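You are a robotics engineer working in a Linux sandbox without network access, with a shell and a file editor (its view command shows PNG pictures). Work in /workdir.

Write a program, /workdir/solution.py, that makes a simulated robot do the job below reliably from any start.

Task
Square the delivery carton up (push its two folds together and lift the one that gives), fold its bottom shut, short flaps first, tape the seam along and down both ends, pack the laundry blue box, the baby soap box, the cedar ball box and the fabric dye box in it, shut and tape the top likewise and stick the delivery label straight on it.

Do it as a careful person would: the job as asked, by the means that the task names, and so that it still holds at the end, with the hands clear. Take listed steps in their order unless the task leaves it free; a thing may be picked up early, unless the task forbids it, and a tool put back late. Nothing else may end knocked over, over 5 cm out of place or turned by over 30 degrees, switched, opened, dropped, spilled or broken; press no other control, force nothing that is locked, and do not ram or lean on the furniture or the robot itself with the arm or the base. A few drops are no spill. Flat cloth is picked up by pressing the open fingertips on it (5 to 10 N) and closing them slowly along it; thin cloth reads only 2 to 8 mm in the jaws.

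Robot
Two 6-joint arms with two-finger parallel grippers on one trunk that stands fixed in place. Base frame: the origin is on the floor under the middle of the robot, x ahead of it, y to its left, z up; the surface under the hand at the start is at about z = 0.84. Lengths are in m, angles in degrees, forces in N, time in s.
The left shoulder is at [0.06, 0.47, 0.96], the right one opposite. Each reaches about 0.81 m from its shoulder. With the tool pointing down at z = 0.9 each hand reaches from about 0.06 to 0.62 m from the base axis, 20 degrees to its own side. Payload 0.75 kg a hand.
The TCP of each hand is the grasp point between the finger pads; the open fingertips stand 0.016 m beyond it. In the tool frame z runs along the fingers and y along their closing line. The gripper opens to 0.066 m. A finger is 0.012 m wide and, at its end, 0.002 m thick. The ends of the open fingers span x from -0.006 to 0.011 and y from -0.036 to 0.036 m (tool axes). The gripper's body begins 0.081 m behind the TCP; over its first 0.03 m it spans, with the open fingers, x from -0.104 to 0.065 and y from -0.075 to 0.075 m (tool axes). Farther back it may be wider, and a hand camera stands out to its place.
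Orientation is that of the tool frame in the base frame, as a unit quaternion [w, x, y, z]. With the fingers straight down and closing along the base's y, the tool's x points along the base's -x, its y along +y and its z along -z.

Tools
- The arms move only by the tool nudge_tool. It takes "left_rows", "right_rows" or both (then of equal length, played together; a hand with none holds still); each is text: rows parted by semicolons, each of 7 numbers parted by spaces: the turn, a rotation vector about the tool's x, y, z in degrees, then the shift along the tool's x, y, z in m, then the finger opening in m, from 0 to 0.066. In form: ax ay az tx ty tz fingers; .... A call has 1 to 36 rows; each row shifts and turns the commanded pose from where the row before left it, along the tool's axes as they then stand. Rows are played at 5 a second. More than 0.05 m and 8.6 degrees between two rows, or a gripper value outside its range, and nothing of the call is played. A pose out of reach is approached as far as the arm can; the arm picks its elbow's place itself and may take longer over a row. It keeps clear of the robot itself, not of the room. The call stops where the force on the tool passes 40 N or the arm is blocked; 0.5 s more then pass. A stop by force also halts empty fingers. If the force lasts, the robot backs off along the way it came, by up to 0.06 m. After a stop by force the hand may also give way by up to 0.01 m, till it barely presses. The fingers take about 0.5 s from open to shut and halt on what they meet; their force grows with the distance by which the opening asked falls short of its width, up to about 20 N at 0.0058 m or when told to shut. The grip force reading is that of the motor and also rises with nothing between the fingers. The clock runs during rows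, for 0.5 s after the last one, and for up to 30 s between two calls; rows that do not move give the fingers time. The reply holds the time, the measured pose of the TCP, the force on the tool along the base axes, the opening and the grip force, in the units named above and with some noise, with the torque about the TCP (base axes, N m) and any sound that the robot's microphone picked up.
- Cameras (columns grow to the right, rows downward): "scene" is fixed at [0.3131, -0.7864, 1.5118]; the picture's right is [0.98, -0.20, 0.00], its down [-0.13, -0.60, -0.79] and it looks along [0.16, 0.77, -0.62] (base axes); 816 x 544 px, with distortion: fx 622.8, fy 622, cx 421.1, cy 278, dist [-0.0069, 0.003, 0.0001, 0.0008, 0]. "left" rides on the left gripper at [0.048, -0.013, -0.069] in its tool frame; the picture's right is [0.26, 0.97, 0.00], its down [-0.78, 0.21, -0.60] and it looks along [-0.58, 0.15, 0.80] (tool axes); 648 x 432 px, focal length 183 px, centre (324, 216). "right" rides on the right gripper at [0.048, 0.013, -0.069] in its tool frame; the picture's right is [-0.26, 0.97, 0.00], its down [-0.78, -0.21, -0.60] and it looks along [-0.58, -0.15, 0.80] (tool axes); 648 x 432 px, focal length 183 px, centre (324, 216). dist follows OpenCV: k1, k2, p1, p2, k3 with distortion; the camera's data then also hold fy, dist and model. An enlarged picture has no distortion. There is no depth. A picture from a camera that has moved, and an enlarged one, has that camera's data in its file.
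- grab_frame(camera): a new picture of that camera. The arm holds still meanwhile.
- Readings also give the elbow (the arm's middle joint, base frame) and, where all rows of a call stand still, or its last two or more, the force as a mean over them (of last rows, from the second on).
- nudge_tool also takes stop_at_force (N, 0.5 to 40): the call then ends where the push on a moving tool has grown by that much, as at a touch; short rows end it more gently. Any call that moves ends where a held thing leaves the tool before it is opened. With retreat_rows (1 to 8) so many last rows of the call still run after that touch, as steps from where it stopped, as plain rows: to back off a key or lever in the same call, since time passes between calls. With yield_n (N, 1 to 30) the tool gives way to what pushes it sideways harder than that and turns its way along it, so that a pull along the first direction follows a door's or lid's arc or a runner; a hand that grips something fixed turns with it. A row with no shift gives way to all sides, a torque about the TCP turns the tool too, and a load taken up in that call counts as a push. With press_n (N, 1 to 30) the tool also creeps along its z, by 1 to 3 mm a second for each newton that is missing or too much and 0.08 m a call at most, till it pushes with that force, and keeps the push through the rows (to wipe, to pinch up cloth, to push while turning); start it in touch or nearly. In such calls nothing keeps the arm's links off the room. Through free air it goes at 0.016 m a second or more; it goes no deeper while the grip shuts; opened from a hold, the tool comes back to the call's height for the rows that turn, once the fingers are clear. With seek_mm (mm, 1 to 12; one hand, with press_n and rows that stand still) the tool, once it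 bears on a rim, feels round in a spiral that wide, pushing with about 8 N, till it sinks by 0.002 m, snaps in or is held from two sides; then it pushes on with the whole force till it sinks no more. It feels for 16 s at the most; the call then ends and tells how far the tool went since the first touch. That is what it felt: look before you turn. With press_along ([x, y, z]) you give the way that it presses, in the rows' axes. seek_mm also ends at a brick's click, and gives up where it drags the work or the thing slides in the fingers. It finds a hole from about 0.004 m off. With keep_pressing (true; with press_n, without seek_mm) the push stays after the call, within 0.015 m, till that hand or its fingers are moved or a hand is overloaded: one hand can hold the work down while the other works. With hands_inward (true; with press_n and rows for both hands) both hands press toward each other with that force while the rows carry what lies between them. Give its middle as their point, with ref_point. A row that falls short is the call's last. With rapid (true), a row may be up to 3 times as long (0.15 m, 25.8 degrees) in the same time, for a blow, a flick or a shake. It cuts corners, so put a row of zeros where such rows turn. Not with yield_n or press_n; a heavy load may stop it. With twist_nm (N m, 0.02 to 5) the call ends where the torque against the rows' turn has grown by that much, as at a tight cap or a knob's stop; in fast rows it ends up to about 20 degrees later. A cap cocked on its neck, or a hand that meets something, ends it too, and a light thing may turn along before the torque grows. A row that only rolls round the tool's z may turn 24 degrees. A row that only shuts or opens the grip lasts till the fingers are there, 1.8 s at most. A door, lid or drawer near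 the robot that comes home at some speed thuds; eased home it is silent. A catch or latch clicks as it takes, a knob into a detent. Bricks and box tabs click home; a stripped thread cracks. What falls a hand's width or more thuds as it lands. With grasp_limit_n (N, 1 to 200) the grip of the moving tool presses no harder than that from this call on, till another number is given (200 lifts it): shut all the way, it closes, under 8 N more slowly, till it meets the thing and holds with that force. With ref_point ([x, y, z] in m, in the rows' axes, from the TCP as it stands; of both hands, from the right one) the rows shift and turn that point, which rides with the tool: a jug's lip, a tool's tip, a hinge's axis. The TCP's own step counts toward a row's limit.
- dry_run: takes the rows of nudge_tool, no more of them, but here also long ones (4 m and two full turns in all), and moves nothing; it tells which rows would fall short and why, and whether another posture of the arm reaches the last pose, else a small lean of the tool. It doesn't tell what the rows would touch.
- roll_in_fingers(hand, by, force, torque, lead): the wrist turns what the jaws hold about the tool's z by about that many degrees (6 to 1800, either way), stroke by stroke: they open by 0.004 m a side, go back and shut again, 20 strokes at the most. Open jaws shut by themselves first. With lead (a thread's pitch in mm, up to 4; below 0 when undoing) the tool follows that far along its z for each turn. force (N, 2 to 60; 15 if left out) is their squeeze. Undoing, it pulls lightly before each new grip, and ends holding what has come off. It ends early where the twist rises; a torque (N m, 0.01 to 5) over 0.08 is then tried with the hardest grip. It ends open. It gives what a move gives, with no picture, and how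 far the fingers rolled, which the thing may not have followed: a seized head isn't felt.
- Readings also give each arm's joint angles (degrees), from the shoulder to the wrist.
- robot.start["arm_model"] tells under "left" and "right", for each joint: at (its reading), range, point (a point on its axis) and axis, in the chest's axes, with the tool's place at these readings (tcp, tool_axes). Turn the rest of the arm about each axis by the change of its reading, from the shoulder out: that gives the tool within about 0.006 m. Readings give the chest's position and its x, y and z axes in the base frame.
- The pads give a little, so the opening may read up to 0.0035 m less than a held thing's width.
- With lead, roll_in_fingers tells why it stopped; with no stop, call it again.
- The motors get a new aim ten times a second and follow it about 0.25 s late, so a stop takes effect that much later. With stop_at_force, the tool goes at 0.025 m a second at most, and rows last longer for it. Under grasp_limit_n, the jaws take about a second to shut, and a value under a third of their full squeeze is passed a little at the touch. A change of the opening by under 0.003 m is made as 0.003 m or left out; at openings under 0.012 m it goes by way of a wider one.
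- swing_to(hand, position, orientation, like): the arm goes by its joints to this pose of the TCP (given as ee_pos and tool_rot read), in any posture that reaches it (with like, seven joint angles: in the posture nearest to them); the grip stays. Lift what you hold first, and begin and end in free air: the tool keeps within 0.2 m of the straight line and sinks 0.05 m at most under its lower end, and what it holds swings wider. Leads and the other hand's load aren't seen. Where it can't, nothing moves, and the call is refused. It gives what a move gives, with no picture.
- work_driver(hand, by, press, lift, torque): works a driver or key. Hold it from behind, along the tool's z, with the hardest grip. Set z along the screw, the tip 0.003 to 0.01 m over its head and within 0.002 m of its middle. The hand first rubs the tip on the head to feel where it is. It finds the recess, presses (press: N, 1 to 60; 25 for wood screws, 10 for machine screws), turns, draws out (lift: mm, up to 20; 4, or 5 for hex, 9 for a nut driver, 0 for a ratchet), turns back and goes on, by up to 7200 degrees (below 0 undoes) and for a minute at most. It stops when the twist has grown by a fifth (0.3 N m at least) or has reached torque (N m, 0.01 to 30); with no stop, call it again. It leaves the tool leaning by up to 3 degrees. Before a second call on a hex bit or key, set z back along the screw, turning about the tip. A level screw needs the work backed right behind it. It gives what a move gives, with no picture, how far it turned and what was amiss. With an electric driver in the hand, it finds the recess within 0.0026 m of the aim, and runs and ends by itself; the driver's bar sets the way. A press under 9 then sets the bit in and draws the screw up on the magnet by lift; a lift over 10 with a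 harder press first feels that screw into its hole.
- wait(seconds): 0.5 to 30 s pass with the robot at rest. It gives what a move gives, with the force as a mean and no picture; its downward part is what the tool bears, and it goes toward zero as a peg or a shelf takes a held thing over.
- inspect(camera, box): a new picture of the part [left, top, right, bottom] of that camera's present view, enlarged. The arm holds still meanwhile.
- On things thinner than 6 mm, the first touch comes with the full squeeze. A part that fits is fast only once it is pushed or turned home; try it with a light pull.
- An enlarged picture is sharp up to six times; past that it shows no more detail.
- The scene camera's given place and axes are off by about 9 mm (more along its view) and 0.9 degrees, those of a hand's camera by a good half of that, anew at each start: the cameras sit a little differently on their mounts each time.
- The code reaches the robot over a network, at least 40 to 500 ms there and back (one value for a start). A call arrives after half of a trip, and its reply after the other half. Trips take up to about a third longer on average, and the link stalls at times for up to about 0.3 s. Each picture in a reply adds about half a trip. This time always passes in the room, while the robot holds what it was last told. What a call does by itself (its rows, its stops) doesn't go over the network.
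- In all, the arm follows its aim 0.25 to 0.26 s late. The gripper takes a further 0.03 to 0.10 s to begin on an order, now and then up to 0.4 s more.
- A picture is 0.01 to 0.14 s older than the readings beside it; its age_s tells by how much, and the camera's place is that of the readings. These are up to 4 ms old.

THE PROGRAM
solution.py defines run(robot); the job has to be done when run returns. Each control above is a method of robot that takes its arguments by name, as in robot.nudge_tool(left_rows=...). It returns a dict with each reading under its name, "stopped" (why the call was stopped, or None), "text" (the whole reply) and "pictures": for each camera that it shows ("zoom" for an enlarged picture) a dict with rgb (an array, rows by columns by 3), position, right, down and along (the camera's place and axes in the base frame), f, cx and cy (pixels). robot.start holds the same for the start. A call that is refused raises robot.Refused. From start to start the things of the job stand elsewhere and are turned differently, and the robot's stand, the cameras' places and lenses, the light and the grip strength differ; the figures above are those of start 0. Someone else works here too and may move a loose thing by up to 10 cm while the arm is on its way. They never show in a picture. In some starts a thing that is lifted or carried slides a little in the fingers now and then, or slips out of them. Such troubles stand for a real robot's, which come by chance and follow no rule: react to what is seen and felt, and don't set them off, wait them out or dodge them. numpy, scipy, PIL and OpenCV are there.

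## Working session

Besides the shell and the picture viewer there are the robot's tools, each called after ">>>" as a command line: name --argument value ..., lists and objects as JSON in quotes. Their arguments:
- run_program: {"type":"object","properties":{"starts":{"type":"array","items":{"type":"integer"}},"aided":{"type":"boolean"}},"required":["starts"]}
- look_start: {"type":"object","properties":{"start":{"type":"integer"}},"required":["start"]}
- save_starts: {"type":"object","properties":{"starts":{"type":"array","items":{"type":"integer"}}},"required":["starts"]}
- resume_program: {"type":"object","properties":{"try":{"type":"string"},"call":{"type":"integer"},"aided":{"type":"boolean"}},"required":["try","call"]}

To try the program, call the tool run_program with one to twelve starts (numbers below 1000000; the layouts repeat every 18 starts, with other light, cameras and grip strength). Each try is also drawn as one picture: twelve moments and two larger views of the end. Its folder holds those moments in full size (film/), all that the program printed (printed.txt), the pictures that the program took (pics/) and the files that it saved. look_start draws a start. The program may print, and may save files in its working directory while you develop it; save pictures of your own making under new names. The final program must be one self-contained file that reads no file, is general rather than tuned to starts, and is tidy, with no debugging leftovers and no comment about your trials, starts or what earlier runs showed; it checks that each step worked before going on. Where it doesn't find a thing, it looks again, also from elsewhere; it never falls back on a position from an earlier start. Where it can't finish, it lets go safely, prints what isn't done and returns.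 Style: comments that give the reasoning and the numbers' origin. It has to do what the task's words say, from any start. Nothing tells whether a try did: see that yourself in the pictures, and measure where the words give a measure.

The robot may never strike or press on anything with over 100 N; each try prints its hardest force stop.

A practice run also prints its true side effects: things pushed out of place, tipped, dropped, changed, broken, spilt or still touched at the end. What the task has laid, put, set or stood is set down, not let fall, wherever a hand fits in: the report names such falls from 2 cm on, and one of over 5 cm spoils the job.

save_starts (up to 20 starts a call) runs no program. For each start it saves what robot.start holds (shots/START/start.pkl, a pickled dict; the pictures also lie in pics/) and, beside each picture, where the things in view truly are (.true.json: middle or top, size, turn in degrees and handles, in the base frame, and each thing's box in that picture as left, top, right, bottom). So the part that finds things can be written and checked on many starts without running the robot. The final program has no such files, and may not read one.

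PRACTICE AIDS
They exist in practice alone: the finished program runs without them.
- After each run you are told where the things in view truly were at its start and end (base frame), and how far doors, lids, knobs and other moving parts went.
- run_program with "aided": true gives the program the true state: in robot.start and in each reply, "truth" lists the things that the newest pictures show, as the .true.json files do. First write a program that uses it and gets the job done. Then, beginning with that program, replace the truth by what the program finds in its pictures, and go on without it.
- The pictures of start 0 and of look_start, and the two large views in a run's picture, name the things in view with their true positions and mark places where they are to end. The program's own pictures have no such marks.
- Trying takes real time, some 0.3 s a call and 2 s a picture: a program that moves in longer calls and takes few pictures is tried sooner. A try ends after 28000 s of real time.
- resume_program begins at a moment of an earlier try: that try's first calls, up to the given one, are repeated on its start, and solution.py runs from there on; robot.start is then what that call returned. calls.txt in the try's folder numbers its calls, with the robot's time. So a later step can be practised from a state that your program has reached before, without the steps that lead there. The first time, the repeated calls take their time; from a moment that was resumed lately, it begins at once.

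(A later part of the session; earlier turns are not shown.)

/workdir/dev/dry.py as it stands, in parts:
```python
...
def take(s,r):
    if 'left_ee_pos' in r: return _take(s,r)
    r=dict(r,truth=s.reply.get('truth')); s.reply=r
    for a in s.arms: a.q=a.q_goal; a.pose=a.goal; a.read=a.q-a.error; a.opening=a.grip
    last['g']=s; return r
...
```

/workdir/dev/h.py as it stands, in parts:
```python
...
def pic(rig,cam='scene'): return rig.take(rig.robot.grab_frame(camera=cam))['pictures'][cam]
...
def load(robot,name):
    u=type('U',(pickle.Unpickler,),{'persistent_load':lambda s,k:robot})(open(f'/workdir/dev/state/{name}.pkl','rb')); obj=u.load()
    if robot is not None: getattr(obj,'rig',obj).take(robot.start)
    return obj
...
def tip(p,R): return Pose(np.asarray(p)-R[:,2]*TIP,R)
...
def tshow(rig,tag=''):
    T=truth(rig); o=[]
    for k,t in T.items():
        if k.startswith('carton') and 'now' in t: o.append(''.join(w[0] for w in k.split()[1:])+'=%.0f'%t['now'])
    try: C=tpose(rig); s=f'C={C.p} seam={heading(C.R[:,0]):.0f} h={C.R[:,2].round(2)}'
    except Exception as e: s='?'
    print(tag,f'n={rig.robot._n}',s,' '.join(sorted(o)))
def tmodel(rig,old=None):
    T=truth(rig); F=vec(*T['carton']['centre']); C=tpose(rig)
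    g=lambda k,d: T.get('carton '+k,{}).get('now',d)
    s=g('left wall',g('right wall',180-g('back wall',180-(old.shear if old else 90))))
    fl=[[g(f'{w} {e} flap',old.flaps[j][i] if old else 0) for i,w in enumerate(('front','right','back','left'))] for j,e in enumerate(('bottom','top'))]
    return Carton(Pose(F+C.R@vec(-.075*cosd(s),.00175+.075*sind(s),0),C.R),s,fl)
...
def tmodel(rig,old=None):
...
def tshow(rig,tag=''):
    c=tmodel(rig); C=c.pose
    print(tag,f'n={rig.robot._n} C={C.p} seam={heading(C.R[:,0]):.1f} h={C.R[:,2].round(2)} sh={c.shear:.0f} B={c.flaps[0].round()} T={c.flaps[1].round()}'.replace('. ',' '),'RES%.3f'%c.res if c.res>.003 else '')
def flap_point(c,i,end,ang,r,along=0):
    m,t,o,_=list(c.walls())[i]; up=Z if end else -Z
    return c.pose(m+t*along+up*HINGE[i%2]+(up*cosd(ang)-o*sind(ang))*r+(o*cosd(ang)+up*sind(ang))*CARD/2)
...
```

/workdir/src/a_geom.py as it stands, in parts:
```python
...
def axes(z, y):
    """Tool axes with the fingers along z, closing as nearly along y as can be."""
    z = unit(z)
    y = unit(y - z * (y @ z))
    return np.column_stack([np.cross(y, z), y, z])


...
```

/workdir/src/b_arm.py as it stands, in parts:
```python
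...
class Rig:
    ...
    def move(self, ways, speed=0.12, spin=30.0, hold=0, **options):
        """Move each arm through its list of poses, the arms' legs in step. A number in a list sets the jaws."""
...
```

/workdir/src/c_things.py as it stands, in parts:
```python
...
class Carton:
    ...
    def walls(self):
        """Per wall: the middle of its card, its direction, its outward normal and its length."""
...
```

>>> resume_program --try "041_start0" --call 112 --aided true

```text
start 0: the program ran to its end; ended at 325 s after 20 calls; force stops 0; side effects: none; picture: runs/053_start0/film.png
truly, at the start (base frame, m): laundry blue box middle [0.439, 0.193, 0.869], turned -89.0 degrees; delivery carton inside top [0.4, -0.115, 0.918], turned -90.0 degrees; baby soap box middle [0.442, 0.083, 0.868], turned -89.0 degrees; cedar ball box middle [0.354, 0.191, 0.87], turned -89.0 degrees; fabric dye box middle [0.357, 0.081, 0.867], turned -89.0 degrees; delivery label middle [0.566, 0.141, 0.926], turned -89.0 degrees; delivery carton left bottom flap middle [0.36, -0.08, 0.848], turned to 0.0 degrees (shut 90.0, open 0.0); goods board middle [0.486, 0.139, 0.845], turned -89.0 degrees; delivery carton front bottom flap middle [0.356, -0.115, 0.842], turned to 0.0 degrees (shut 90.0, open 0.0); delivery carton left wall middle [0.445, -0.08, 0.848], turned to 2.0 degrees (shut 90.0, open 0.0); delivery carton back bottom flap middle [0.356, -0.265, 0.851], turned to 0.0 degrees (shut 90.0, open 0.0); label feeder middle [0.592, 0.142, 0.888], turned -89.0 degrees; delivery carton right bottom flap middle [0.36, -0.3, 0.844], turned to -0.0 degrees (shut 90.0, open 0.0); delivery carton back wall middle [0.445, -0.265, 0.851], turned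 to 178.0 degrees (shut 90.0, open 0.0); delivery carton left top flap middle [0.53, -0.08, 0.848], turned to 0.0 degrees (shut 90.0, open 0.0); delivery carton front top flap middle [0.534, -0.115, 0.842], turned to 0.0 degrees (shut 90.0, open 0.0)
truly, at the end (base frame, m): delivery carton middle [0.408, -0.014, 0.966], turned 180.0 degrees; laundry blue box middle [0.439, 0.193, 0.869], turned -89.0 degrees; delivery carton inside top [0.408, -0.091, 1.011], turned 180.0 degrees; baby soap box middle [0.442, 0.084, 0.868], turned -88.0 degrees; cedar ball box middle [0.354, 0.191, 0.87], turned -89.0 degrees; fabric dye box middle [0.357, 0.081, 0.867], turned -89.0 degrees; delivery label middle [0.566, 0.141, 0.926], turned -89.0 degrees; delivery carton right bottom flap middle [0.329, -0.092, 1.028], turned to 67.9 degrees (shut 90.0, open 0.0); delivery carton right wall middle [0.293, -0.091, 0.966], turned to 88.0 degrees (shut 90.0, open 0.0); delivery carton back bottom flap middle [0.402, -0.169, 1.055], turned to -0.8 degrees (shut 90.0, open 0.0); delivery carton front bottom flap middle [0.408, -0.015, 1.055], turned to 0.4 degrees (shut 90.0, open 0.0); delivery carton back wall middle [0.402, -0.168, 0.966], turned to 92.0 degrees (shut 90.0, open 0.0); delivery carton left bottom flap middle [0.479, -0.09, 1.006], turned to 101.1 degrees (shut 90.0, open 0.0); delivery carton right top flap middle [0.293, -0.091, 0.882], turned to -0.0 degrees (shut 90.0, open 0.0); delivery carton back top flap middle [0.402, -0.168, 0.878], turned to 0.4 degrees (shut 90.0, open 0.0); delivery carton front top flap middle [0.408, -0.015, 0.878], turned to 1.0 degrees (shut 90.0, open 0.0)
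truly, parts that move: delivery carton left bottom flap turns from 90 (shut) to 0 (open) degrees: 0 at the start, 0 to 102.4 on the way, 101.1 at the end; delivery carton front bottom flap turns from 90 (shut) to 0 (open) degrees: 0 at the start, 0 to 0.4 on the way, 0.4 at the end; delivery carton left wall turns from 90 (shut) to 0 (open) degrees: 2 at the start, 2 to 87.6 on the way, 87.6 at the end; delivery carton back bottom flap turns from 90 (shut) to 0 (open) degrees: 0 at the start, -0.9 to 0 on the way, -0.8 at the end; delivery carton right bottom flap turns from 90 (shut) to 0 (open) degrees: -0 at the start, -0 to 97.4 on the way, 67.9 at the end; delivery carton back wall turns from 90 (shut) to 0 (open) degrees: 178 at the start, 91.7 to 178 on the way, 92 at the end; delivery carton left top flap turns from 90 (shut) to 0 (open) degrees: 0 at the start, 0 to 0 on the way, 0 at the end; delivery carton front top flap turns from 90 (shut) to 0 (open) degrees: 0 at the start, 0 to 2 on the way, 1 at the end
once bent 88.4 88.4 rest 67.9 shear 87.4
twice bent 97.4 97.4 rest 67.9 shear 87.4
5s bent 93.0 92.9 rest 67.9 shear 87.6
60s bent 90.2 90.2 rest 67.9 shear 88.0
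later n=21 C=[ 0.405 -0.091  0.966] seam=-0.2 h=[-0  0 -1.] sh=88 B=[  0  68  -1 101.] T=[ 1 -0  0  1.]
```

```bash
cd /workdir; cat > solution.py <<'E'
import sys; sys.path.insert(0,'/workdir/dev')
from h import *
def run(robot):
    g=load(robot,'shorts2'); L,R=g.arms
    def cyc(op,wait,tag):
        c=tmodel(g); H=flap_point(c,1,0,0,0); out=c.pose.R@list(c.walls())[1][2]
        P=tip(H-out*.004-.024*Z,axes(-Z,out))
        g.move({R:[(P+.08*Z,.066),P,op]},speed=.08,hold=1); a=tmodel(g).flaps[0,1]
        for w in wait: g.take(robot.wait(seconds=w))
        pic(g); b=tmodel(g).flaps[0,1]
        g.move({R:[.066,P+.08*Z]},speed=.08); pic(g); print(tag,'bent',a,b,'rest',tmodel(g).flaps[0,1],'shear',tmodel(g).shear)
    cyc(.02,[],'once'); cyc(.02,[30,30],'60s'); cyc(.014,[],'once');cyc(.014,[],'twice'); cyc(.014,[30,30],'60s')
    g.take(robot.wait(seconds=30)); tshow(g,'later')
E
python3 dev/dry.py
```

```text
dry ok
```

>>> resume_program --try "041_start0" --call 117 --aided true

```text
start 0: the program crashed; ended at 289 s after 11 calls; force stops 0; side effects: pc carton right is still touched; pc carton right bottom is still touched; picture: runs/054_start0/film.png
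truly, at the start (base frame, m): laundry blue box middle [0.439, 0.193, 0.869], turned -89.0 degrees; delivery carton inside top [0.4, -0.115, 0.918], turned -90.0 degrees; baby soap box middle [0.442, 0.083, 0.868], turned -89.0 degrees; cedar ball box middle [0.354, 0.191, 0.87], turned -89.0 degrees; fabric dye box middle [0.357, 0.081, 0.867], turned -89.0 degrees; delivery label middle [0.566, 0.141, 0.926], turned -89.0 degrees; delivery carton left bottom flap middle [0.36, -0.08, 0.848], turned to 0.0 degrees (shut 90.0, open 0.0); goods board middle [0.486, 0.139, 0.845], turned -89.0 degrees; delivery carton front bottom flap middle [0.356, -0.115, 0.842], turned to 0.0 degrees (shut 90.0, open 0.0); delivery carton left wall middle [0.445, -0.08, 0.848], turned to 2.0 degrees (shut 90.0, open 0.0); delivery carton back bottom flap middle [0.356, -0.265, 0.851], turned to 0.0 degrees (shut 90.0, open 0.0); label feeder middle [0.592, 0.142, 0.888], turned -89.0 degrees; delivery carton right bottom flap middle [0.36, -0.3, 0.844], turned to -0.0 degrees (shut 90.0, open 0.0); delivery carton back wall middle [0.445, -0.265, 0.851], turned to 178.0 degrees (shut 90.0, open 0.0); delivery carton left top flap middle [0.53, -0.08, 0.848], turned to 0.0 degrees (shut 90.0, open 0.0); delivery carton front top flap middle [0.534, -0.115, 0.842], turned to 0.0 degrees (shut 90.0, open 0.0)
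truly, at the end (base frame, m): delivery carton middle [0.395, -0.013, 0.966], turned -178.0 degrees; laundry blue box middle [0.439, 0.193, 0.869], turned -89.0 degrees; delivery carton inside top [0.397, -0.09, 1.011], turned -178.0 degrees; baby soap box middle [0.442, 0.084, 0.868], turned -88.0 degrees; cedar ball box middle [0.354, 0.191, 0.87], turned -89.0 degrees; fabric dye box middle [0.357, 0.081, 0.867], turned -89.0 degrees; delivery label middle [0.566, 0.141, 0.926], turned -89.0 degrees; delivery carton right bottom flap middle [0.3, -0.094, 0.98], turned to 152.0 degrees (shut 90.0, open 0.0); delivery carton right wall middle [0.282, -0.094, 0.966], turned to 87.6 degrees (shut 90.0, open 0.0); delivery carton right top flap middle [0.282, -0.093, 0.882], turned to -0.0 degrees (shut 90.0, open 0.0); delivery carton back wall middle [0.393, -0.167, 0.966], turned to 92.4 degrees (shut 90.0, open 0.0); delivery carton back bottom flap middle [0.393, -0.168, 1.055], turned to -0.8 degrees (shut 90.0, open 0.0); delivery carton front bottom flap middle [0.395, -0.014, 1.055], turned to 0.4 degrees (shut 90.0, open 0.0); delivery carton left bottom flap middle [0.468, -0.087, 1.005], turned to 101.9 degrees (shut 90.0, open 0.0); delivery carton back top flap middle [0.393, -0.167, 0.878], turned to 0.7 degrees (shut 90.0, open 0.0); delivery carton front top flap middle [0.395, -0.014, 0.878], turned to 0.5 degrees (shut 90.0, open 0.0)
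truly, parts that move: delivery carton left bottom flap turns from 90 (shut) to 0 (open) degrees: 0 at the start, 0 to 172 on the way, 101.9 at the end; delivery carton front bottom flap turns from 90 (shut) to 0 (open) degrees: 0 at the start, -0.1 to 0.4 on the way, 0.4 at the end; delivery carton left wall turns from 90 (shut) to 0 (open) degrees: 2 at the start, 2 to 135 on the way, 87.5 at the end; delivery carton back bottom flap turns from 90 (shut) to 0 (open) degrees: 0 at the start, -2.5 to 1.1 on the way, -0.8 at the end; delivery carton right bottom flap turns from 90 (shut) to 0 (open) degrees: -0 at the start, -0 to 152 on the way, 152 at the end; delivery carton back wall turns from 90 (shut) to 0 (open) degrees: 178 at the start, 45 to 178 on the way, 92.4 at the end; delivery carton left top flap turns from 90 (shut) to 0 (open) degrees: 0 at the start, 0 to 1.3 on the way, 1.1 at the end; delivery carton front top flap turns from 90 (shut) to 0 (open) degrees: 0 at the start, -0.6 to 2.8 on the way, 0.5 at the end
once bent 134.3 134.3 rest 80.2 shear 87.5
60s bent 143.7 145.0 rest 100.4 shear 87.4
Traceback (most recent call last):
  File "solution.py", line 12, in run
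    cyc(.02,[],'once'); cyc(.02,[30,30],'60s'); cyc(.014,[],'once');cyc(.014,[],'twice'); cyc(.014,[30,30],'60s')
                                                ~~~^^^^^^^^^^^^^^^^
  File "solution.py", line 8, in cyc
    g.move({R:[(P+.08*Z,.066),P,op]},speed=.08,hold=1); a=tmodel(g).flaps[0,1]
    ~~~~~~^^^^^^^^^^^^^^^^^^^^^^^^^^^^^^^^^^^^^^^^^^^^
  File "/workdir/src/b_arm.py", line 243, in move
    raise Trouble(f'a move was stopped: {reply["stopped"]}')
a_geom.Trouble: a move was stopped: stopped in row 8 (right hand): the held thing left the tool; the commanded pose is now the measured one
```

```bash
cd /workdir; cat runs/039_start0/solution.py; head -7 runs/039_start0/printed.txt; sed -n 50,62p runs/039_start0/calls.txt
```

```text
import sys; sys.path.insert(0,'/workdir/dev')
from h import *
def run(robot):
    g=load(robot,'bent'); L,R=g.arms
    c=tmodel(g); hold=R.pose.inv()*c.pose; C0=c.pose
    R.load=(.1,hold.p)
    C1=C0+vec(-.02,.03,.06)
    g.move({R:C1*hold.inv()})
    D=rot_z(-90)@np.diag([1.,-1,-1])
    C2=Pose((.41,-.13,1.0),D)
    q1=R.posture(C2*hold.inv(),R.q)
    way=[R.forward(q) for q in np.linspace(R.q_goal,q1,14)]
    way=[p+Z*max(0,.87-Carton(p*hold,90).blocks()[...,2].min()) for p in way]
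    g.move({R:way},speed=.15); pic(g); tshow(g,'turned')
    if robot.start: hold=R.pose.inv()*tpose(g)
    C2=Pose((.41,-.13,.9665),D)
    g.move({R:[(C2+.02*Z)*hold.inv(),(C2-.001*Z)*hold.inv()]},speed=.06)
    R.load=None
    g.move({R:.03},hold=2)
    g.move({R:R.goal.ahead(-.10)}); pic(g); tshow(g); save(g,'stood')
    c=tmodel(g) if robot.start else Carton(C2,90); I={L:1,R:3}
    def at(a,ang):
        RR=aim(-90*a.side,np.interp(ang,[0,90,140],[20,55,72]))
        return tip(flap_point(c,I[a],0,ang,np.interp(ang,[0,30,90,120],[.06,.06,.045,.035])),RR)
    for a in (R,L):
        travel(g,a,at(a,-20)+.03*Z,room(c))
    g.move({a:(at(a,-20),.066) for a in g.arms}); a0=-20
    def go(a0,a1,**k): g.move({a:[at(a,x) for x in np.linspace(a0,a1,2+abs(a1-a0)//6)] for a in g.arms},speed=.08,**k)
    for a1,back in ((-5,None),(10,None),(20,None),(30,None),(45,-10),(70,-5),(90,0),(115,15),(140,30)):
        go(a0,a1); tshow(g,f'at {a1}'); print('    ',L.force,R.force,[((a.pose.p-a.goal.p)*1000).round() for a in g.arms]); a0=a1
        if a1 in(45,90,140): pic(g)
        if abs(tmodel(g).shear-90)>20: return
        if back is not None: go(a1,back,hold=3); tshow(g,'  back'); a0=back
    pic(g)
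turned n=5 C=[ 0.411 -0.129  0.996] seam=-89.5 h=[-0.02 -0.01 -1  ] sh=89 B=[ 0 -0  1 -0.] T=[ 0  0 -1  1.] 
 n=9 C=[ 0.413 -0.132  0.966] seam=-90.2 h=[-0 -0 -1.] sh=89 B=[ 0 -0  1 -0.] T=[ 0  0 -1  1.] 
saved stood 039_start0 call 9
at -5 n=16 C=[ 0.413 -0.132  0.966] seam=-90.2 h=[-0  0 -1.] sh=89 B=[ 0 -0  1 -0.] T=[ 0 -0 -1  1.] 
     [-10.4  10.7  -2. ] [-6.9 -2.3 -4.2] [array([-2., -1.,  1.]), array([-1.,  0.,  0.])]
at 10 n=17 C=[ 0.414 -0.131  0.966] seam=-88.9 h=[ 0  0 -1.] sh=89 B=[0 8 1 8.] T=[ 0 -0 -1  1.] 
     [-10.9  13.4  -2.9] [-0.8 -5.5 -6.7] [array([3., 2., 1.]), array([ 2., -3., -1.])]
50 76.8 s nudge_tool
51 84.6 s nudge_tool
52 85.8 s nudge_tool
53 85.8 s grab_frame
54 87.1 s nudge_tool
55 88.7 s nudge_tool
56 90.3 s nudge_tool
57 90.3 s grab_frame
58 92.7 s swing_to
59 94.2 s swing_to
60 95.3 s swing_to
61 96.6 s swing_to
62 99.1 s swing_to
```

```bash
cd /workdir; ls src dev runs | head -120; wc -l src/* dev/*.py
```

```text
dev:
__pycache__
cal1.py
cal2.py
dry.py
h.py
kin.py
lib.py
mont.py
obs.pkl
rect.py
state
sysid.py
vis.py

runs:
002_start1
003_start0
004_start0
005_start2
006_start0
007_start0
008_start0
009_start0
009_start3
009_start8
010_start0
011_start0
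012_start0
013_start0
014_start0
015_start0
016_start0
017_start0
018_start0
019_start0
020_start0
021_start0
022_start0
023_start0
024_start0
025_start0
026_start0
027_start0
028_start0
029_start0
030_start0
031_start0
032_start0
033_start0
034_start0
035_start0
036_start0
037_start0
038_start0
039_start0
040_start0
041_start0
042_start0
043_start0
044_start0
045_start0
046_start0
047_start0
048_start0
049_start0
050_start0
051_start0
052_start0
053_start0
054_start0

src:
__pycache__
a_geom.py
b_arm.py
c_things.py
d_ways.py
      0 src/__pycache__
    167 src/a_geom.py
    257 src/b_arm.py
     41 src/c_things.py
     75 src/d_ways.py
     20 dev/cal1.py
     33 dev/cal2.py
     32 dev/dry.py
    109 dev/h.py
     16 dev/kin.py
    145 dev/lib.py
     14 dev/mont.py
     18 dev/rect.py
     21 dev/sysid.py
     95 dev/vis.py
   1043 totalwc: src/__pycache__: Is a directory
```

```bash
cd /workdir; cat src/a_geom.py src/b_arm.py
```

```text
import itertools
import math

import cv2
import numpy as np
from scipy.ndimage import gaussian_filter1d, map_coordinates
from scipy.optimize import least_squares

# ---------------------------------------------------------------- geometry

X, Y, Z = np.eye(3)
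EYE = np.eye(3)


class Trouble(Exception):
    """A step could not be done or did not hold."""


def vec(*values):
    return np.array(values, float)


def norm(v):
    return float(np.linalg.norm(v))


def unit(v):
    return np.asarray(v, float) / norm(v)


def sind(a):
    return math.sin(math.radians(a))


def cosd(a):
    return math.cos(math.radians(a))


def wrap(a, period=360.0):
    return (a + period / 2) % period - period / 2


def heading(v):
    return math.degrees(math.atan2(v[1], v[0]))


def turn(rotvec):
    """Rotation matrix of a rotation vector given in degrees."""
    return cv2.Rodrigues(np.radians(np.asarray(rotvec, float)))[0]


def turn_of(R):
    """Rotation vector of a matrix, in degrees."""
    s = vec(R[2, 1] - R[1, 2], R[0, 2] - R[2, 0], R[1, 0] - R[0, 1]) / 2
    c = (np.trace(R) - 1) / 2
    if c > -0.9:
        return np.degrees(s * (math.atan2(norm(s), c) / norm(s) if norm(s) > 1e-12 else 1.0))
    return np.degrees(cv2.Rodrigues(R)[0].ravel())


def rot_z(a):
    c, s = cosd(a), sind(a)
    return np.array([[c, -s, 0], [s, c, 0], [0, 0, 1.0]])


def rot_y(a):
    c, s = cosd(a), sind(a)
    return np.array([[c, 0, s], [0, 1.0, 0], [-s, 0, c]])


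def rot_x(a):
    c, s = cosd(a), sind(a)
    return np.array([[1.0, 0, 0], [0, c, -s], [0, s, c]])


def from_quat(q):
    s = norm(q[1:])
    return turn(np.asarray(q[1:]) / s * 2 * math.degrees(math.atan2(s, q[0]))) if s > 1e-9 else EYE


def to_quat(R):
    v = turn_of(R)
    a = norm(v)
    return [cosd(a / 2)] + [float(c) for c in v / max(a, 1e-9) * sind(a / 2)]


def aim(azimuth, dip, roll=0.0):
    """Tool axes with the fingers toward `azimuth`, `dip` below level; at roll 0 the jaws close level."""
    return rot_z(azimuth) @ rot_y(90 + dip) @ rot_z(roll)


def axes(z, y):
    """Tool axes with the fingers along z, closing as nearly along y as can be."""
    z = unit(z)
    y = unit(y - z * (y @ z))
    return np.column_stack([np.cross(y, z), y, z])


class Pose:
    """A place p and axes R. `a * b` chains two poses, `a(points)` maps points."""

    def __init__(self, p=(0, 0, 0), R=EYE):
        self.p, self.R = np.asarray(p, float), R

    def __mul__(self, other):
        return Pose(self.p + self.R @ other.p, self.R @ other.R)

    def __call__(self, points):
        return np.asarray(points, float) @ self.R.T + self.p

    def __add__(self, shift):
        return Pose(self.p + shift, self.R)

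    def __sub__(self, shift):
        return Pose(self.p - shift, self.R)

    def inv(self):
        return Pose(-self.R.T @ self.p, self.R.T)

    def ahead(self, distance):
        return self + self.R[:, 2] * distance

    def turned(self, rotvec, about):
        R = turn(rotvec)
        return Pose(about + R @ (self.p - about), R @ self.R)

    def toward(self, other, share):
        return Pose(self.p + (other.p - self.p) * share, self.R @ turn(turn_of(self.R.T @ other.R) * share))


CORNERS = np.array(list(itertools.product((-1, 1), repeat=3)), float)
EDGES = [(a, b) for a in range(8) for b in range(a + 1, 8) if np.abs(CORNERS[a] - CORNERS[b]).sum() == 2]


def block(centre, size, R=EYE):
    """The eight corners of a cuboid; things are modelled as arrays of these."""
    return np.asarray(centre, float) + (CORNERS * np.asarray(size) / 2) @ R.T


def span(x, y, z):
    return block([np.mean(x), np.mean(y), np.mean(z)], [x[1] - x[0], y[1] - y[0], z[1] - z[0]])


def half_axes(blocks):
    return np.stack([blocks[:, 4] - blocks[:, 0], blocks[:, 2] - blocks[:, 0], blocks[:, 1] - blocks[:, 0]], 1) / 2


def ray_hits(origin, points, blocks, limit=np.inf):
    """Whether each ray from origin through a point meets a block within `limit` times its length."""
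    if not len(blocks) or not len(points):
        return np.zeros(len(points), bool)
    E = half_axes(blocks)
    E = E / (E * E).sum(2, keepdims=True)
    start = np.einsum('bij,bj->bi', E, origin - blocks.mean(1))[:, None]
    step = (points - origin) @ E.transpose(0, 2, 1)
    step = np.where(np.abs(step) < 1e-9, 1e-9, step)
    t0, t1 = (-1 - start) / step, (1 - start) / step
    near, far = np.minimum(t0, t1).max(2), np.maximum(t0, t1).min(2)
    return ((near < far) & (far > 0) & (near < limit)).any(0)


def distances(points, blocks):
    """Signed distance of every point from every block: an array of blocks by points."""
    E = half_axes(blocks)
    half = np.linalg.norm(E, axis=2)
    d = np.abs((points[None] - blocks.mean(1)[:, None]) @ (E / half[..., None]).transpose(0, 2, 1)) - half[:, None]
    return np.linalg.norm(np.maximum(d, 0), axis=2) + np.minimum(d.max(2), 0)
from a_geom import *
# ---------------------------------------------------------------- the arms

# Link lengths and joint ranges as robot.start["arm_model"] gives them, taken back to all joints at zero.
UPPER_ARM, FOREARM, HAND = vec(0.0595, 0, 0.3), 0.3, 0.2
JOINT_LOW, JOINT_HIGH = vec(-175, -104, 2, -175, -105, -175), vec(175, 70, 178, 175, 126, 175)
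LINKS = ((rot_z, 2, 0 * X), (rot_y, 1, 0 * X), (rot_y, 1, UPPER_ARM), (rot_z, 2, 0.2 * Z), (rot_y, 1, 0.1 * Z),
         (rot_z, 2, 0.07 * Z))
# Mass (kg) and its centre for the links after the waist: typical for an arm of this build.
MASSES = ((1, 0.80, vec(0.02, 0, 0.227)), (2, 0.39, 0.105 * Z), (3, 0.27, 0.05 * Z), (4, 0.13, 0.047 * Z),
          (5, 0.60, vec(-0.015, 0, 0.045)))
# A joint rests off its command by SAG per N m of weight, and trails it by STICK plus DRAG per N m
# (degrees, fitted to the readings against the commands).
SAG = vec(0, 0.22, 0.12, 0.55, 0.25, 0.3)
STICK = vec(0.16, 0.50, 0.35, 0.22, 0.26, 0.19)
DRAG = vec(0, 0.10, 0.04, 0, 0, 0)
OPEN = 0.066
TIP = 0.016  # the fingertips stand this far beyond the TCP


def finger_points(opening):
    """Points on both fingers in tool axes: 12 mm wide at the tip, 52 mm wide and 20 mm thick at the root."""
    profile = ((TIP, 0.006, 0, 0.002), (0.006, 0.009, 0.001, 0.007), (-0.006, 0.013, 0.002, 0.012),
               (-0.02, 0.017, 0.004, 0.018), (-0.035, 0.021, 0.005, 0.024), (-0.05, 0.027, 0.007, 0.027),
               (-0.07, 0.021, 0.007, 0.027))
    return np.array([(0.002 + sx * wide, sy * (opening / 2 + y), z) for z, wide, inner, outer in profile
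                     for y in (inner, outer) for sx in (-1, 0, 1) for sy in (-1, 1)])


# The finger rail, the motor, the camera block on its bracket, and the wrist (tool axes, measured in pictures).
HAND_BLOCKS = np.array([span((-0.025, 0.027), (-0.075, 0.075), (-0.097, -0.072)),
                        span((-0.038, 0.015), (-0.035, 0.035), (-0.13, -0.08)),
                        span((-0.07, -0.035), (-0.02, 0.02), (-0.132, -0.108)),
                        span((-0.107, -0.064), (-0.023, 0.023), (-0.135, -0.09)),
                        span((-0.025, 0.025), (-0.03, 0.03), (-0.2, -0.13))])


def edge_points(blocks, step=0.018):
    points = []
    for B in blocks:
        for a, b in EDGES:
            points += list(np.linspace(B[a], B[b], 2 + int(norm(B[a] - B[b]) / step)))
    return np.unique(np.round(points, 5), axis=0)


def rod(a, b, width):
    along = unit(b - a)
    return block((a + b) / 2, (width, width, norm(b - a)), axes(along, X if abs(along[0]) < 0.9 else Y))


class Arm:
    """One arm. Poses and joint angles here are true ones; `error` is what the motors' readings lack."""

    def __init__(self, name):
        self.name = name
        self.side = 1 if name == 'left' else -1
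        self.shoulder = vec(0.06, 0.47 * self.side, 0.96)
        self.signs = vec(-self.side, 1, 1, -self.side, 1, -self.side)  # the left arm's roll joints count backward
        self.error = np.zeros(6)
        self.mount = np.zeros(6)  # the hand camera's shift (mm) and turn (degrees) on its mount
        stalk = span((0.025, 0.064), (-0.013 * self.side - 0.012, -0.013 * self.side + 0.012), (-0.088, -0.064))
        self.blocks = np.concatenate([HAND_BLOCKS, [stalk]])
        self.body = edge_points(self.blocks)
        self.load = None  # (mass, centre in tool axes) of what is carried
        self.grip = OPEN
        self.trail = np.zeros(6)  # per joint, from -1 to 1: the way it last moved
        self.trim = np.zeros(6)  # what the model of sag and friction lacks at the present place
        self.read = self.q = self.pose = self.force = self.opening = self.goal = self.q_goal = self.sent = None

    def frames(self, q):
        """Each joint's point, the axes after it and its own axis; and the tool's pose."""
        p, R, joints = self.shoulder, EYE, []
        for angle, (rot, axis, offset) in zip(q, LINKS):
            p = p + R @ offset
            R = R @ rot(angle)
            joints.append((p, R, R[:, axis]))
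        return joints, Pose(p + R[:, 2] * (HAND - 0.07), R)

    def forward(self, q):
        return self.frames(q)[1]

    def stretch(self, pose):
        """Distance from shoulder to wrist; the arm is straight at 0.606 m."""
        return norm(pose.p - pose.R[:, 2] * HAND - self.shoulder)

    def postures(self, pose, margin=0.0):
        """The joint angles that give this pose, elbow up: none, one or two."""
        w = pose.p - pose.R[:, 2] * HAND - self.shoulder
        upper = norm(UPPER_ARM)
        c = (w @ w - upper ** 2 - FOREARM ** 2) / (2 * upper * FOREARM)
        if abs(c) > 1:
            return []
        bend, crank = math.acos(c), math.atan2(UPPER_ARM[0], UPPER_ARM[2])
        lean = math.atan2(math.hypot(w[0], w[1]), w[2]) - math.atan2(FOREARM * math.sin(bend), upper + FOREARM * c)
        arm = np.degrees([math.atan2(w[1], w[0]), lean - crank, bend + crank])
        M = (rot_z(arm[0]) @ rot_y(arm[1] + arm[2])).T @ pose.R
        found = [np.r_[arm, np.degrees([math.atan2(s * M[1, 2], s * M[0, 2]),
                                        math.atan2(s * math.hypot(M[0, 2], M[1, 2]), M[2, 2]),
                                        math.atan2(s * M[2, 1], -s * M[2, 0])])] for s in (1, -1)]
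        return [q for q in found if (q - self.error > JOINT_LOW + margin).all()
                and (q - self.error < JOINT_HIGH - margin).all()]

    def posture(self, pose, like):
        return min(self.postures(pose, 1.0), key=lambda q: np.abs(q - like).sum(), default=None)

    def weight(self, q):
        """The torque of gravity about each joint."""
        joints, tool = self.frames(q)
        masses = [(link, mass, joints[link][0] + joints[link][1] @ centre) for link, mass, centre in MASSES]
        if self.load:
            masses.append((5, self.load[0], tool(self.load[1])))
        return vec(*[sum(9.81 * mass * (axis[1] * (at[0] - p[0]) - axis[0] * (at[1] - p[1]))
                         for link, mass, at in masses if link >= j) for j, (p, _, axis) in enumerate(joints)])

    def command(self, q):
        """The pose to command so that the arm truly comes to q, against its sag and friction."""
        torque = self.weight(q)
        return self.forward(q - self.error - SAG * torque + self.trail * (STICK + DRAG * np.abs(torque)) + self.trim)

    def points(self, pose, opening=None, fingers=True):
        tips = finger_points(self.grip if opening is None else opening)
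        return pose(np.concatenate([self.body, tips]) if fingers else self.body)

    def limbs(self, q):
        """Upper arm, forearm and wrist housing as blocks."""
        joints = self.frames(q)[0]
        elbow, wrist, R = joints[2][0], joints[4][0], joints[3][1]
        return np.array([rod(self.shoulder, elbow, 0.07), rod(elbow, wrist, 0.055),
                         block(wrist + R @ vec(0, 0, -0.015), (0.075, 0.085, 0.09), R)])

    def solid(self, q, opening=None):
        """The whole arm as blocks."""
        half = (self.grip if opening is None else opening) / 2
        fingers = [span((0.002 - wide, 0.002 + wide), sorted((s * (half + inner), s * (half + outer))), z)
                   for s in (-1, 1) for wide, inner, outer, z in ((0.011, 0, 0.009, (0, TIP)),
                                                                  (0.019, 0.002, 0.02, (-0.028, 0)),
                                                                  (0.027, 0.004, 0.027, (-0.072, -0.028)))]
        return np.concatenate([self.limbs(q), self.forward(q)(np.concatenate([self.blocks, fingers]))])


class Rig:
    """Both arms, driven in true poses."""

    def __init__(self, robot):
        self.robot = robot
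        self.left, self.right = self.arms = Arm('left'), Arm('right')
        self.reply = None
        self.take(robot.start)
        for arm in self.arms:
            arm.grip = arm.opening
            self.adopt(arm)

    def take(self, reply):
        self.reply = reply
        for arm in self.arms:
            if arm.name + '_ee_pos' in reply:
                angles = reply[arm.name + '_joint angles']
                arm.read = vec(*angles[:2], *angles[3:]) * arm.signs
                arm.told = Pose(reply[arm.name + '_ee_pos'], from_quat(reply[arm.name + '_tool_rot']))
                arm.force = vec(*reply.get(arm.name + '_mean force', reply[arm.name + '_contact_force']))
                arm.opening = reply[arm.name + '_opening']
            arm.q = arm.read + arm.error
            arm.pose = arm.forward(arm.q) + (arm.told.p - arm.forward(arm.read).p)
        return reply

    def adopt(self, arm):
        """After a stop the command lies where the tool is read."""
        arm.goal, arm.q_goal, arm.sent = arm.pose, arm.q, arm.told
        arm.trim = np.zeros(6)

    def swing(self, arm, pose, like=None):
        """Go by the joints, through free air."""
        q = arm.posture(pose, arm.q * vec(1, 1, 1, 0.5, 1, 0.5) if like is None else like)
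        if q is None:
            raise Trouble(f'the {arm.name} hand cannot reach {pose.p.round(3)}')
        arm.trail, arm.trim = np.clip((q - arm.q) / 2, -1, 1), np.zeros(6)
        sent, angles = arm.command(q), [float(a) for a in (q - arm.error) * arm.signs]
        reply = self.take(self.robot.swing_to(hand=arm.name, position=[float(c) for c in sent.p],
                                              orientation=to_quat(sent.R), like=angles[:2] + [0.0] + angles[2:]))
        arm.goal, arm.q_goal, arm.sent = pose, q, sent
        if reply['stopped']:
            self.adopt(arm)
            raise Trouble(f'the {arm.name} arm was stopped on its way: {reply["stopped"]}')

    def rows(self, arm, path):
        """Turn true poses into the rows of nudge_tool."""
        rows = []
        for pose, grip in path:
            q = arm.posture(pose, arm.q_goal)
            if q is None or np.abs(q - arm.q_goal).max() > 60:
                raise Trouble(f'the {arm.name} hand cannot reach {pose.p.round(3)}')
            step = q - arm.q_goal
            arm.trail = np.clip(arm.trail + step / 0.12, -1, 1)
            arm.trim = arm.trim * math.exp(-np.abs(step).max() / 25)
            sent = arm.command(q)
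            local = arm.sent.inv() * sent
            spin = turn_of(local.R)
            parts = math.ceil(max(norm(local.p) / 0.048, norm(spin) / 8.3, 1e-6))
            for k in range(parts):
                shift = turn(-spin * k / parts) @ local.p / parts
                rows.append('%.4f %.4f %.4f %.6f %.6f %.6f %.4f' % (*spin / parts, *shift, grip))
            arm.goal, arm.q_goal, arm.sent, arm.grip = pose, q, sent, grip
        return rows

    def move(self, ways, speed=0.12, spin=30.0, hold=0, **options):
        """Move each arm through its list of poses, the arms' legs in step. A number in a list sets the jaws."""
        ways = {arm: way if isinstance(way, list) else [way] for arm, way in ways.items()}
        state = {arm: (arm.goal, arm.grip) for arm in ways}
        paths = {arm: [] for arm in ways}
        for leg in range(max(map(len, ways.values()))):
            ends, count = {}, 1
            for arm, way in ways.items():
                item = way[min(leg, len(way) - 1)]
                pose, grip = state[arm]
                ends[arm] = (item if isinstance(item, tuple) else (item, grip) if isinstance(item, Pose)
                             else (pose, item))
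                step = pose.inv() * ends[arm][0]
                count = max(count, math.ceil(5 * max(norm(step.p) / speed, norm(turn_of(step.R)) / spin) - 1e-6),
                            3 if ends[arm][1] != grip else 1)
            for arm in ways:
                paths[arm] += [(state[arm][0].toward(ends[arm][0], k / count), ends[arm][1])
                               for k in range(1, count + 1)]
            state = ends
        saved = {arm: dict(vars(arm)) for arm in ways}
        try:
            steps = [{arm: self.rows(arm, [paths[arm][min(k, len(paths[arm]) - 1)]]) for arm in ways}
                     for k in range(len(paths[next(iter(ways))]) + hold)]
        except Trouble:
            for arm in ways:
                vars(arm).update(saved[arm])
            raise
        rows = {arm: [] for arm in ways}
        for step in steps:
            count = max(map(len, step.values()))
            for arm, some in step.items():
                rows[arm] += some + ['0 0 0 0 0 0 ' + some[-1].split()[-1]] * (count - len(some))
        for first in range(0, len(rows[next(iter(ways))]), 36):
            text = {arm.name + '_rows': '; '.join(rows[arm][first:first + 36]) for arm in ways}
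            reply = self.take(self.robot.nudge_tool(**text, **options))
            if reply['stopped']:
                for arm in ways:
                    self.adopt(arm)
                raise Trouble(f'a move was stopped: {reply["stopped"]}')

    def settle(self, *arms, within=0.0012, tries=3):
        """In free air: take out what the readings still lack of the goal."""
        for _ in range(tries):
            off = [arm for arm in arms if norm(arm.goal.p - arm.pose.p) > within]
            if not off:
                return
            for arm in off:
                lack = arm.q_goal - arm.q
                lack = np.where(np.abs(lack) > 0.07, np.clip(lack, -2, 2), 0)
                onward = lack * arm.trail > 0.5 * np.abs(lack)
                arm.trim = arm.trim + np.where(onward, lack, 0)
                arm.trail = np.where(lack != 0, np.sign(lack), arm.trail)
            self.move({arm: arm.goal for arm in off})
```

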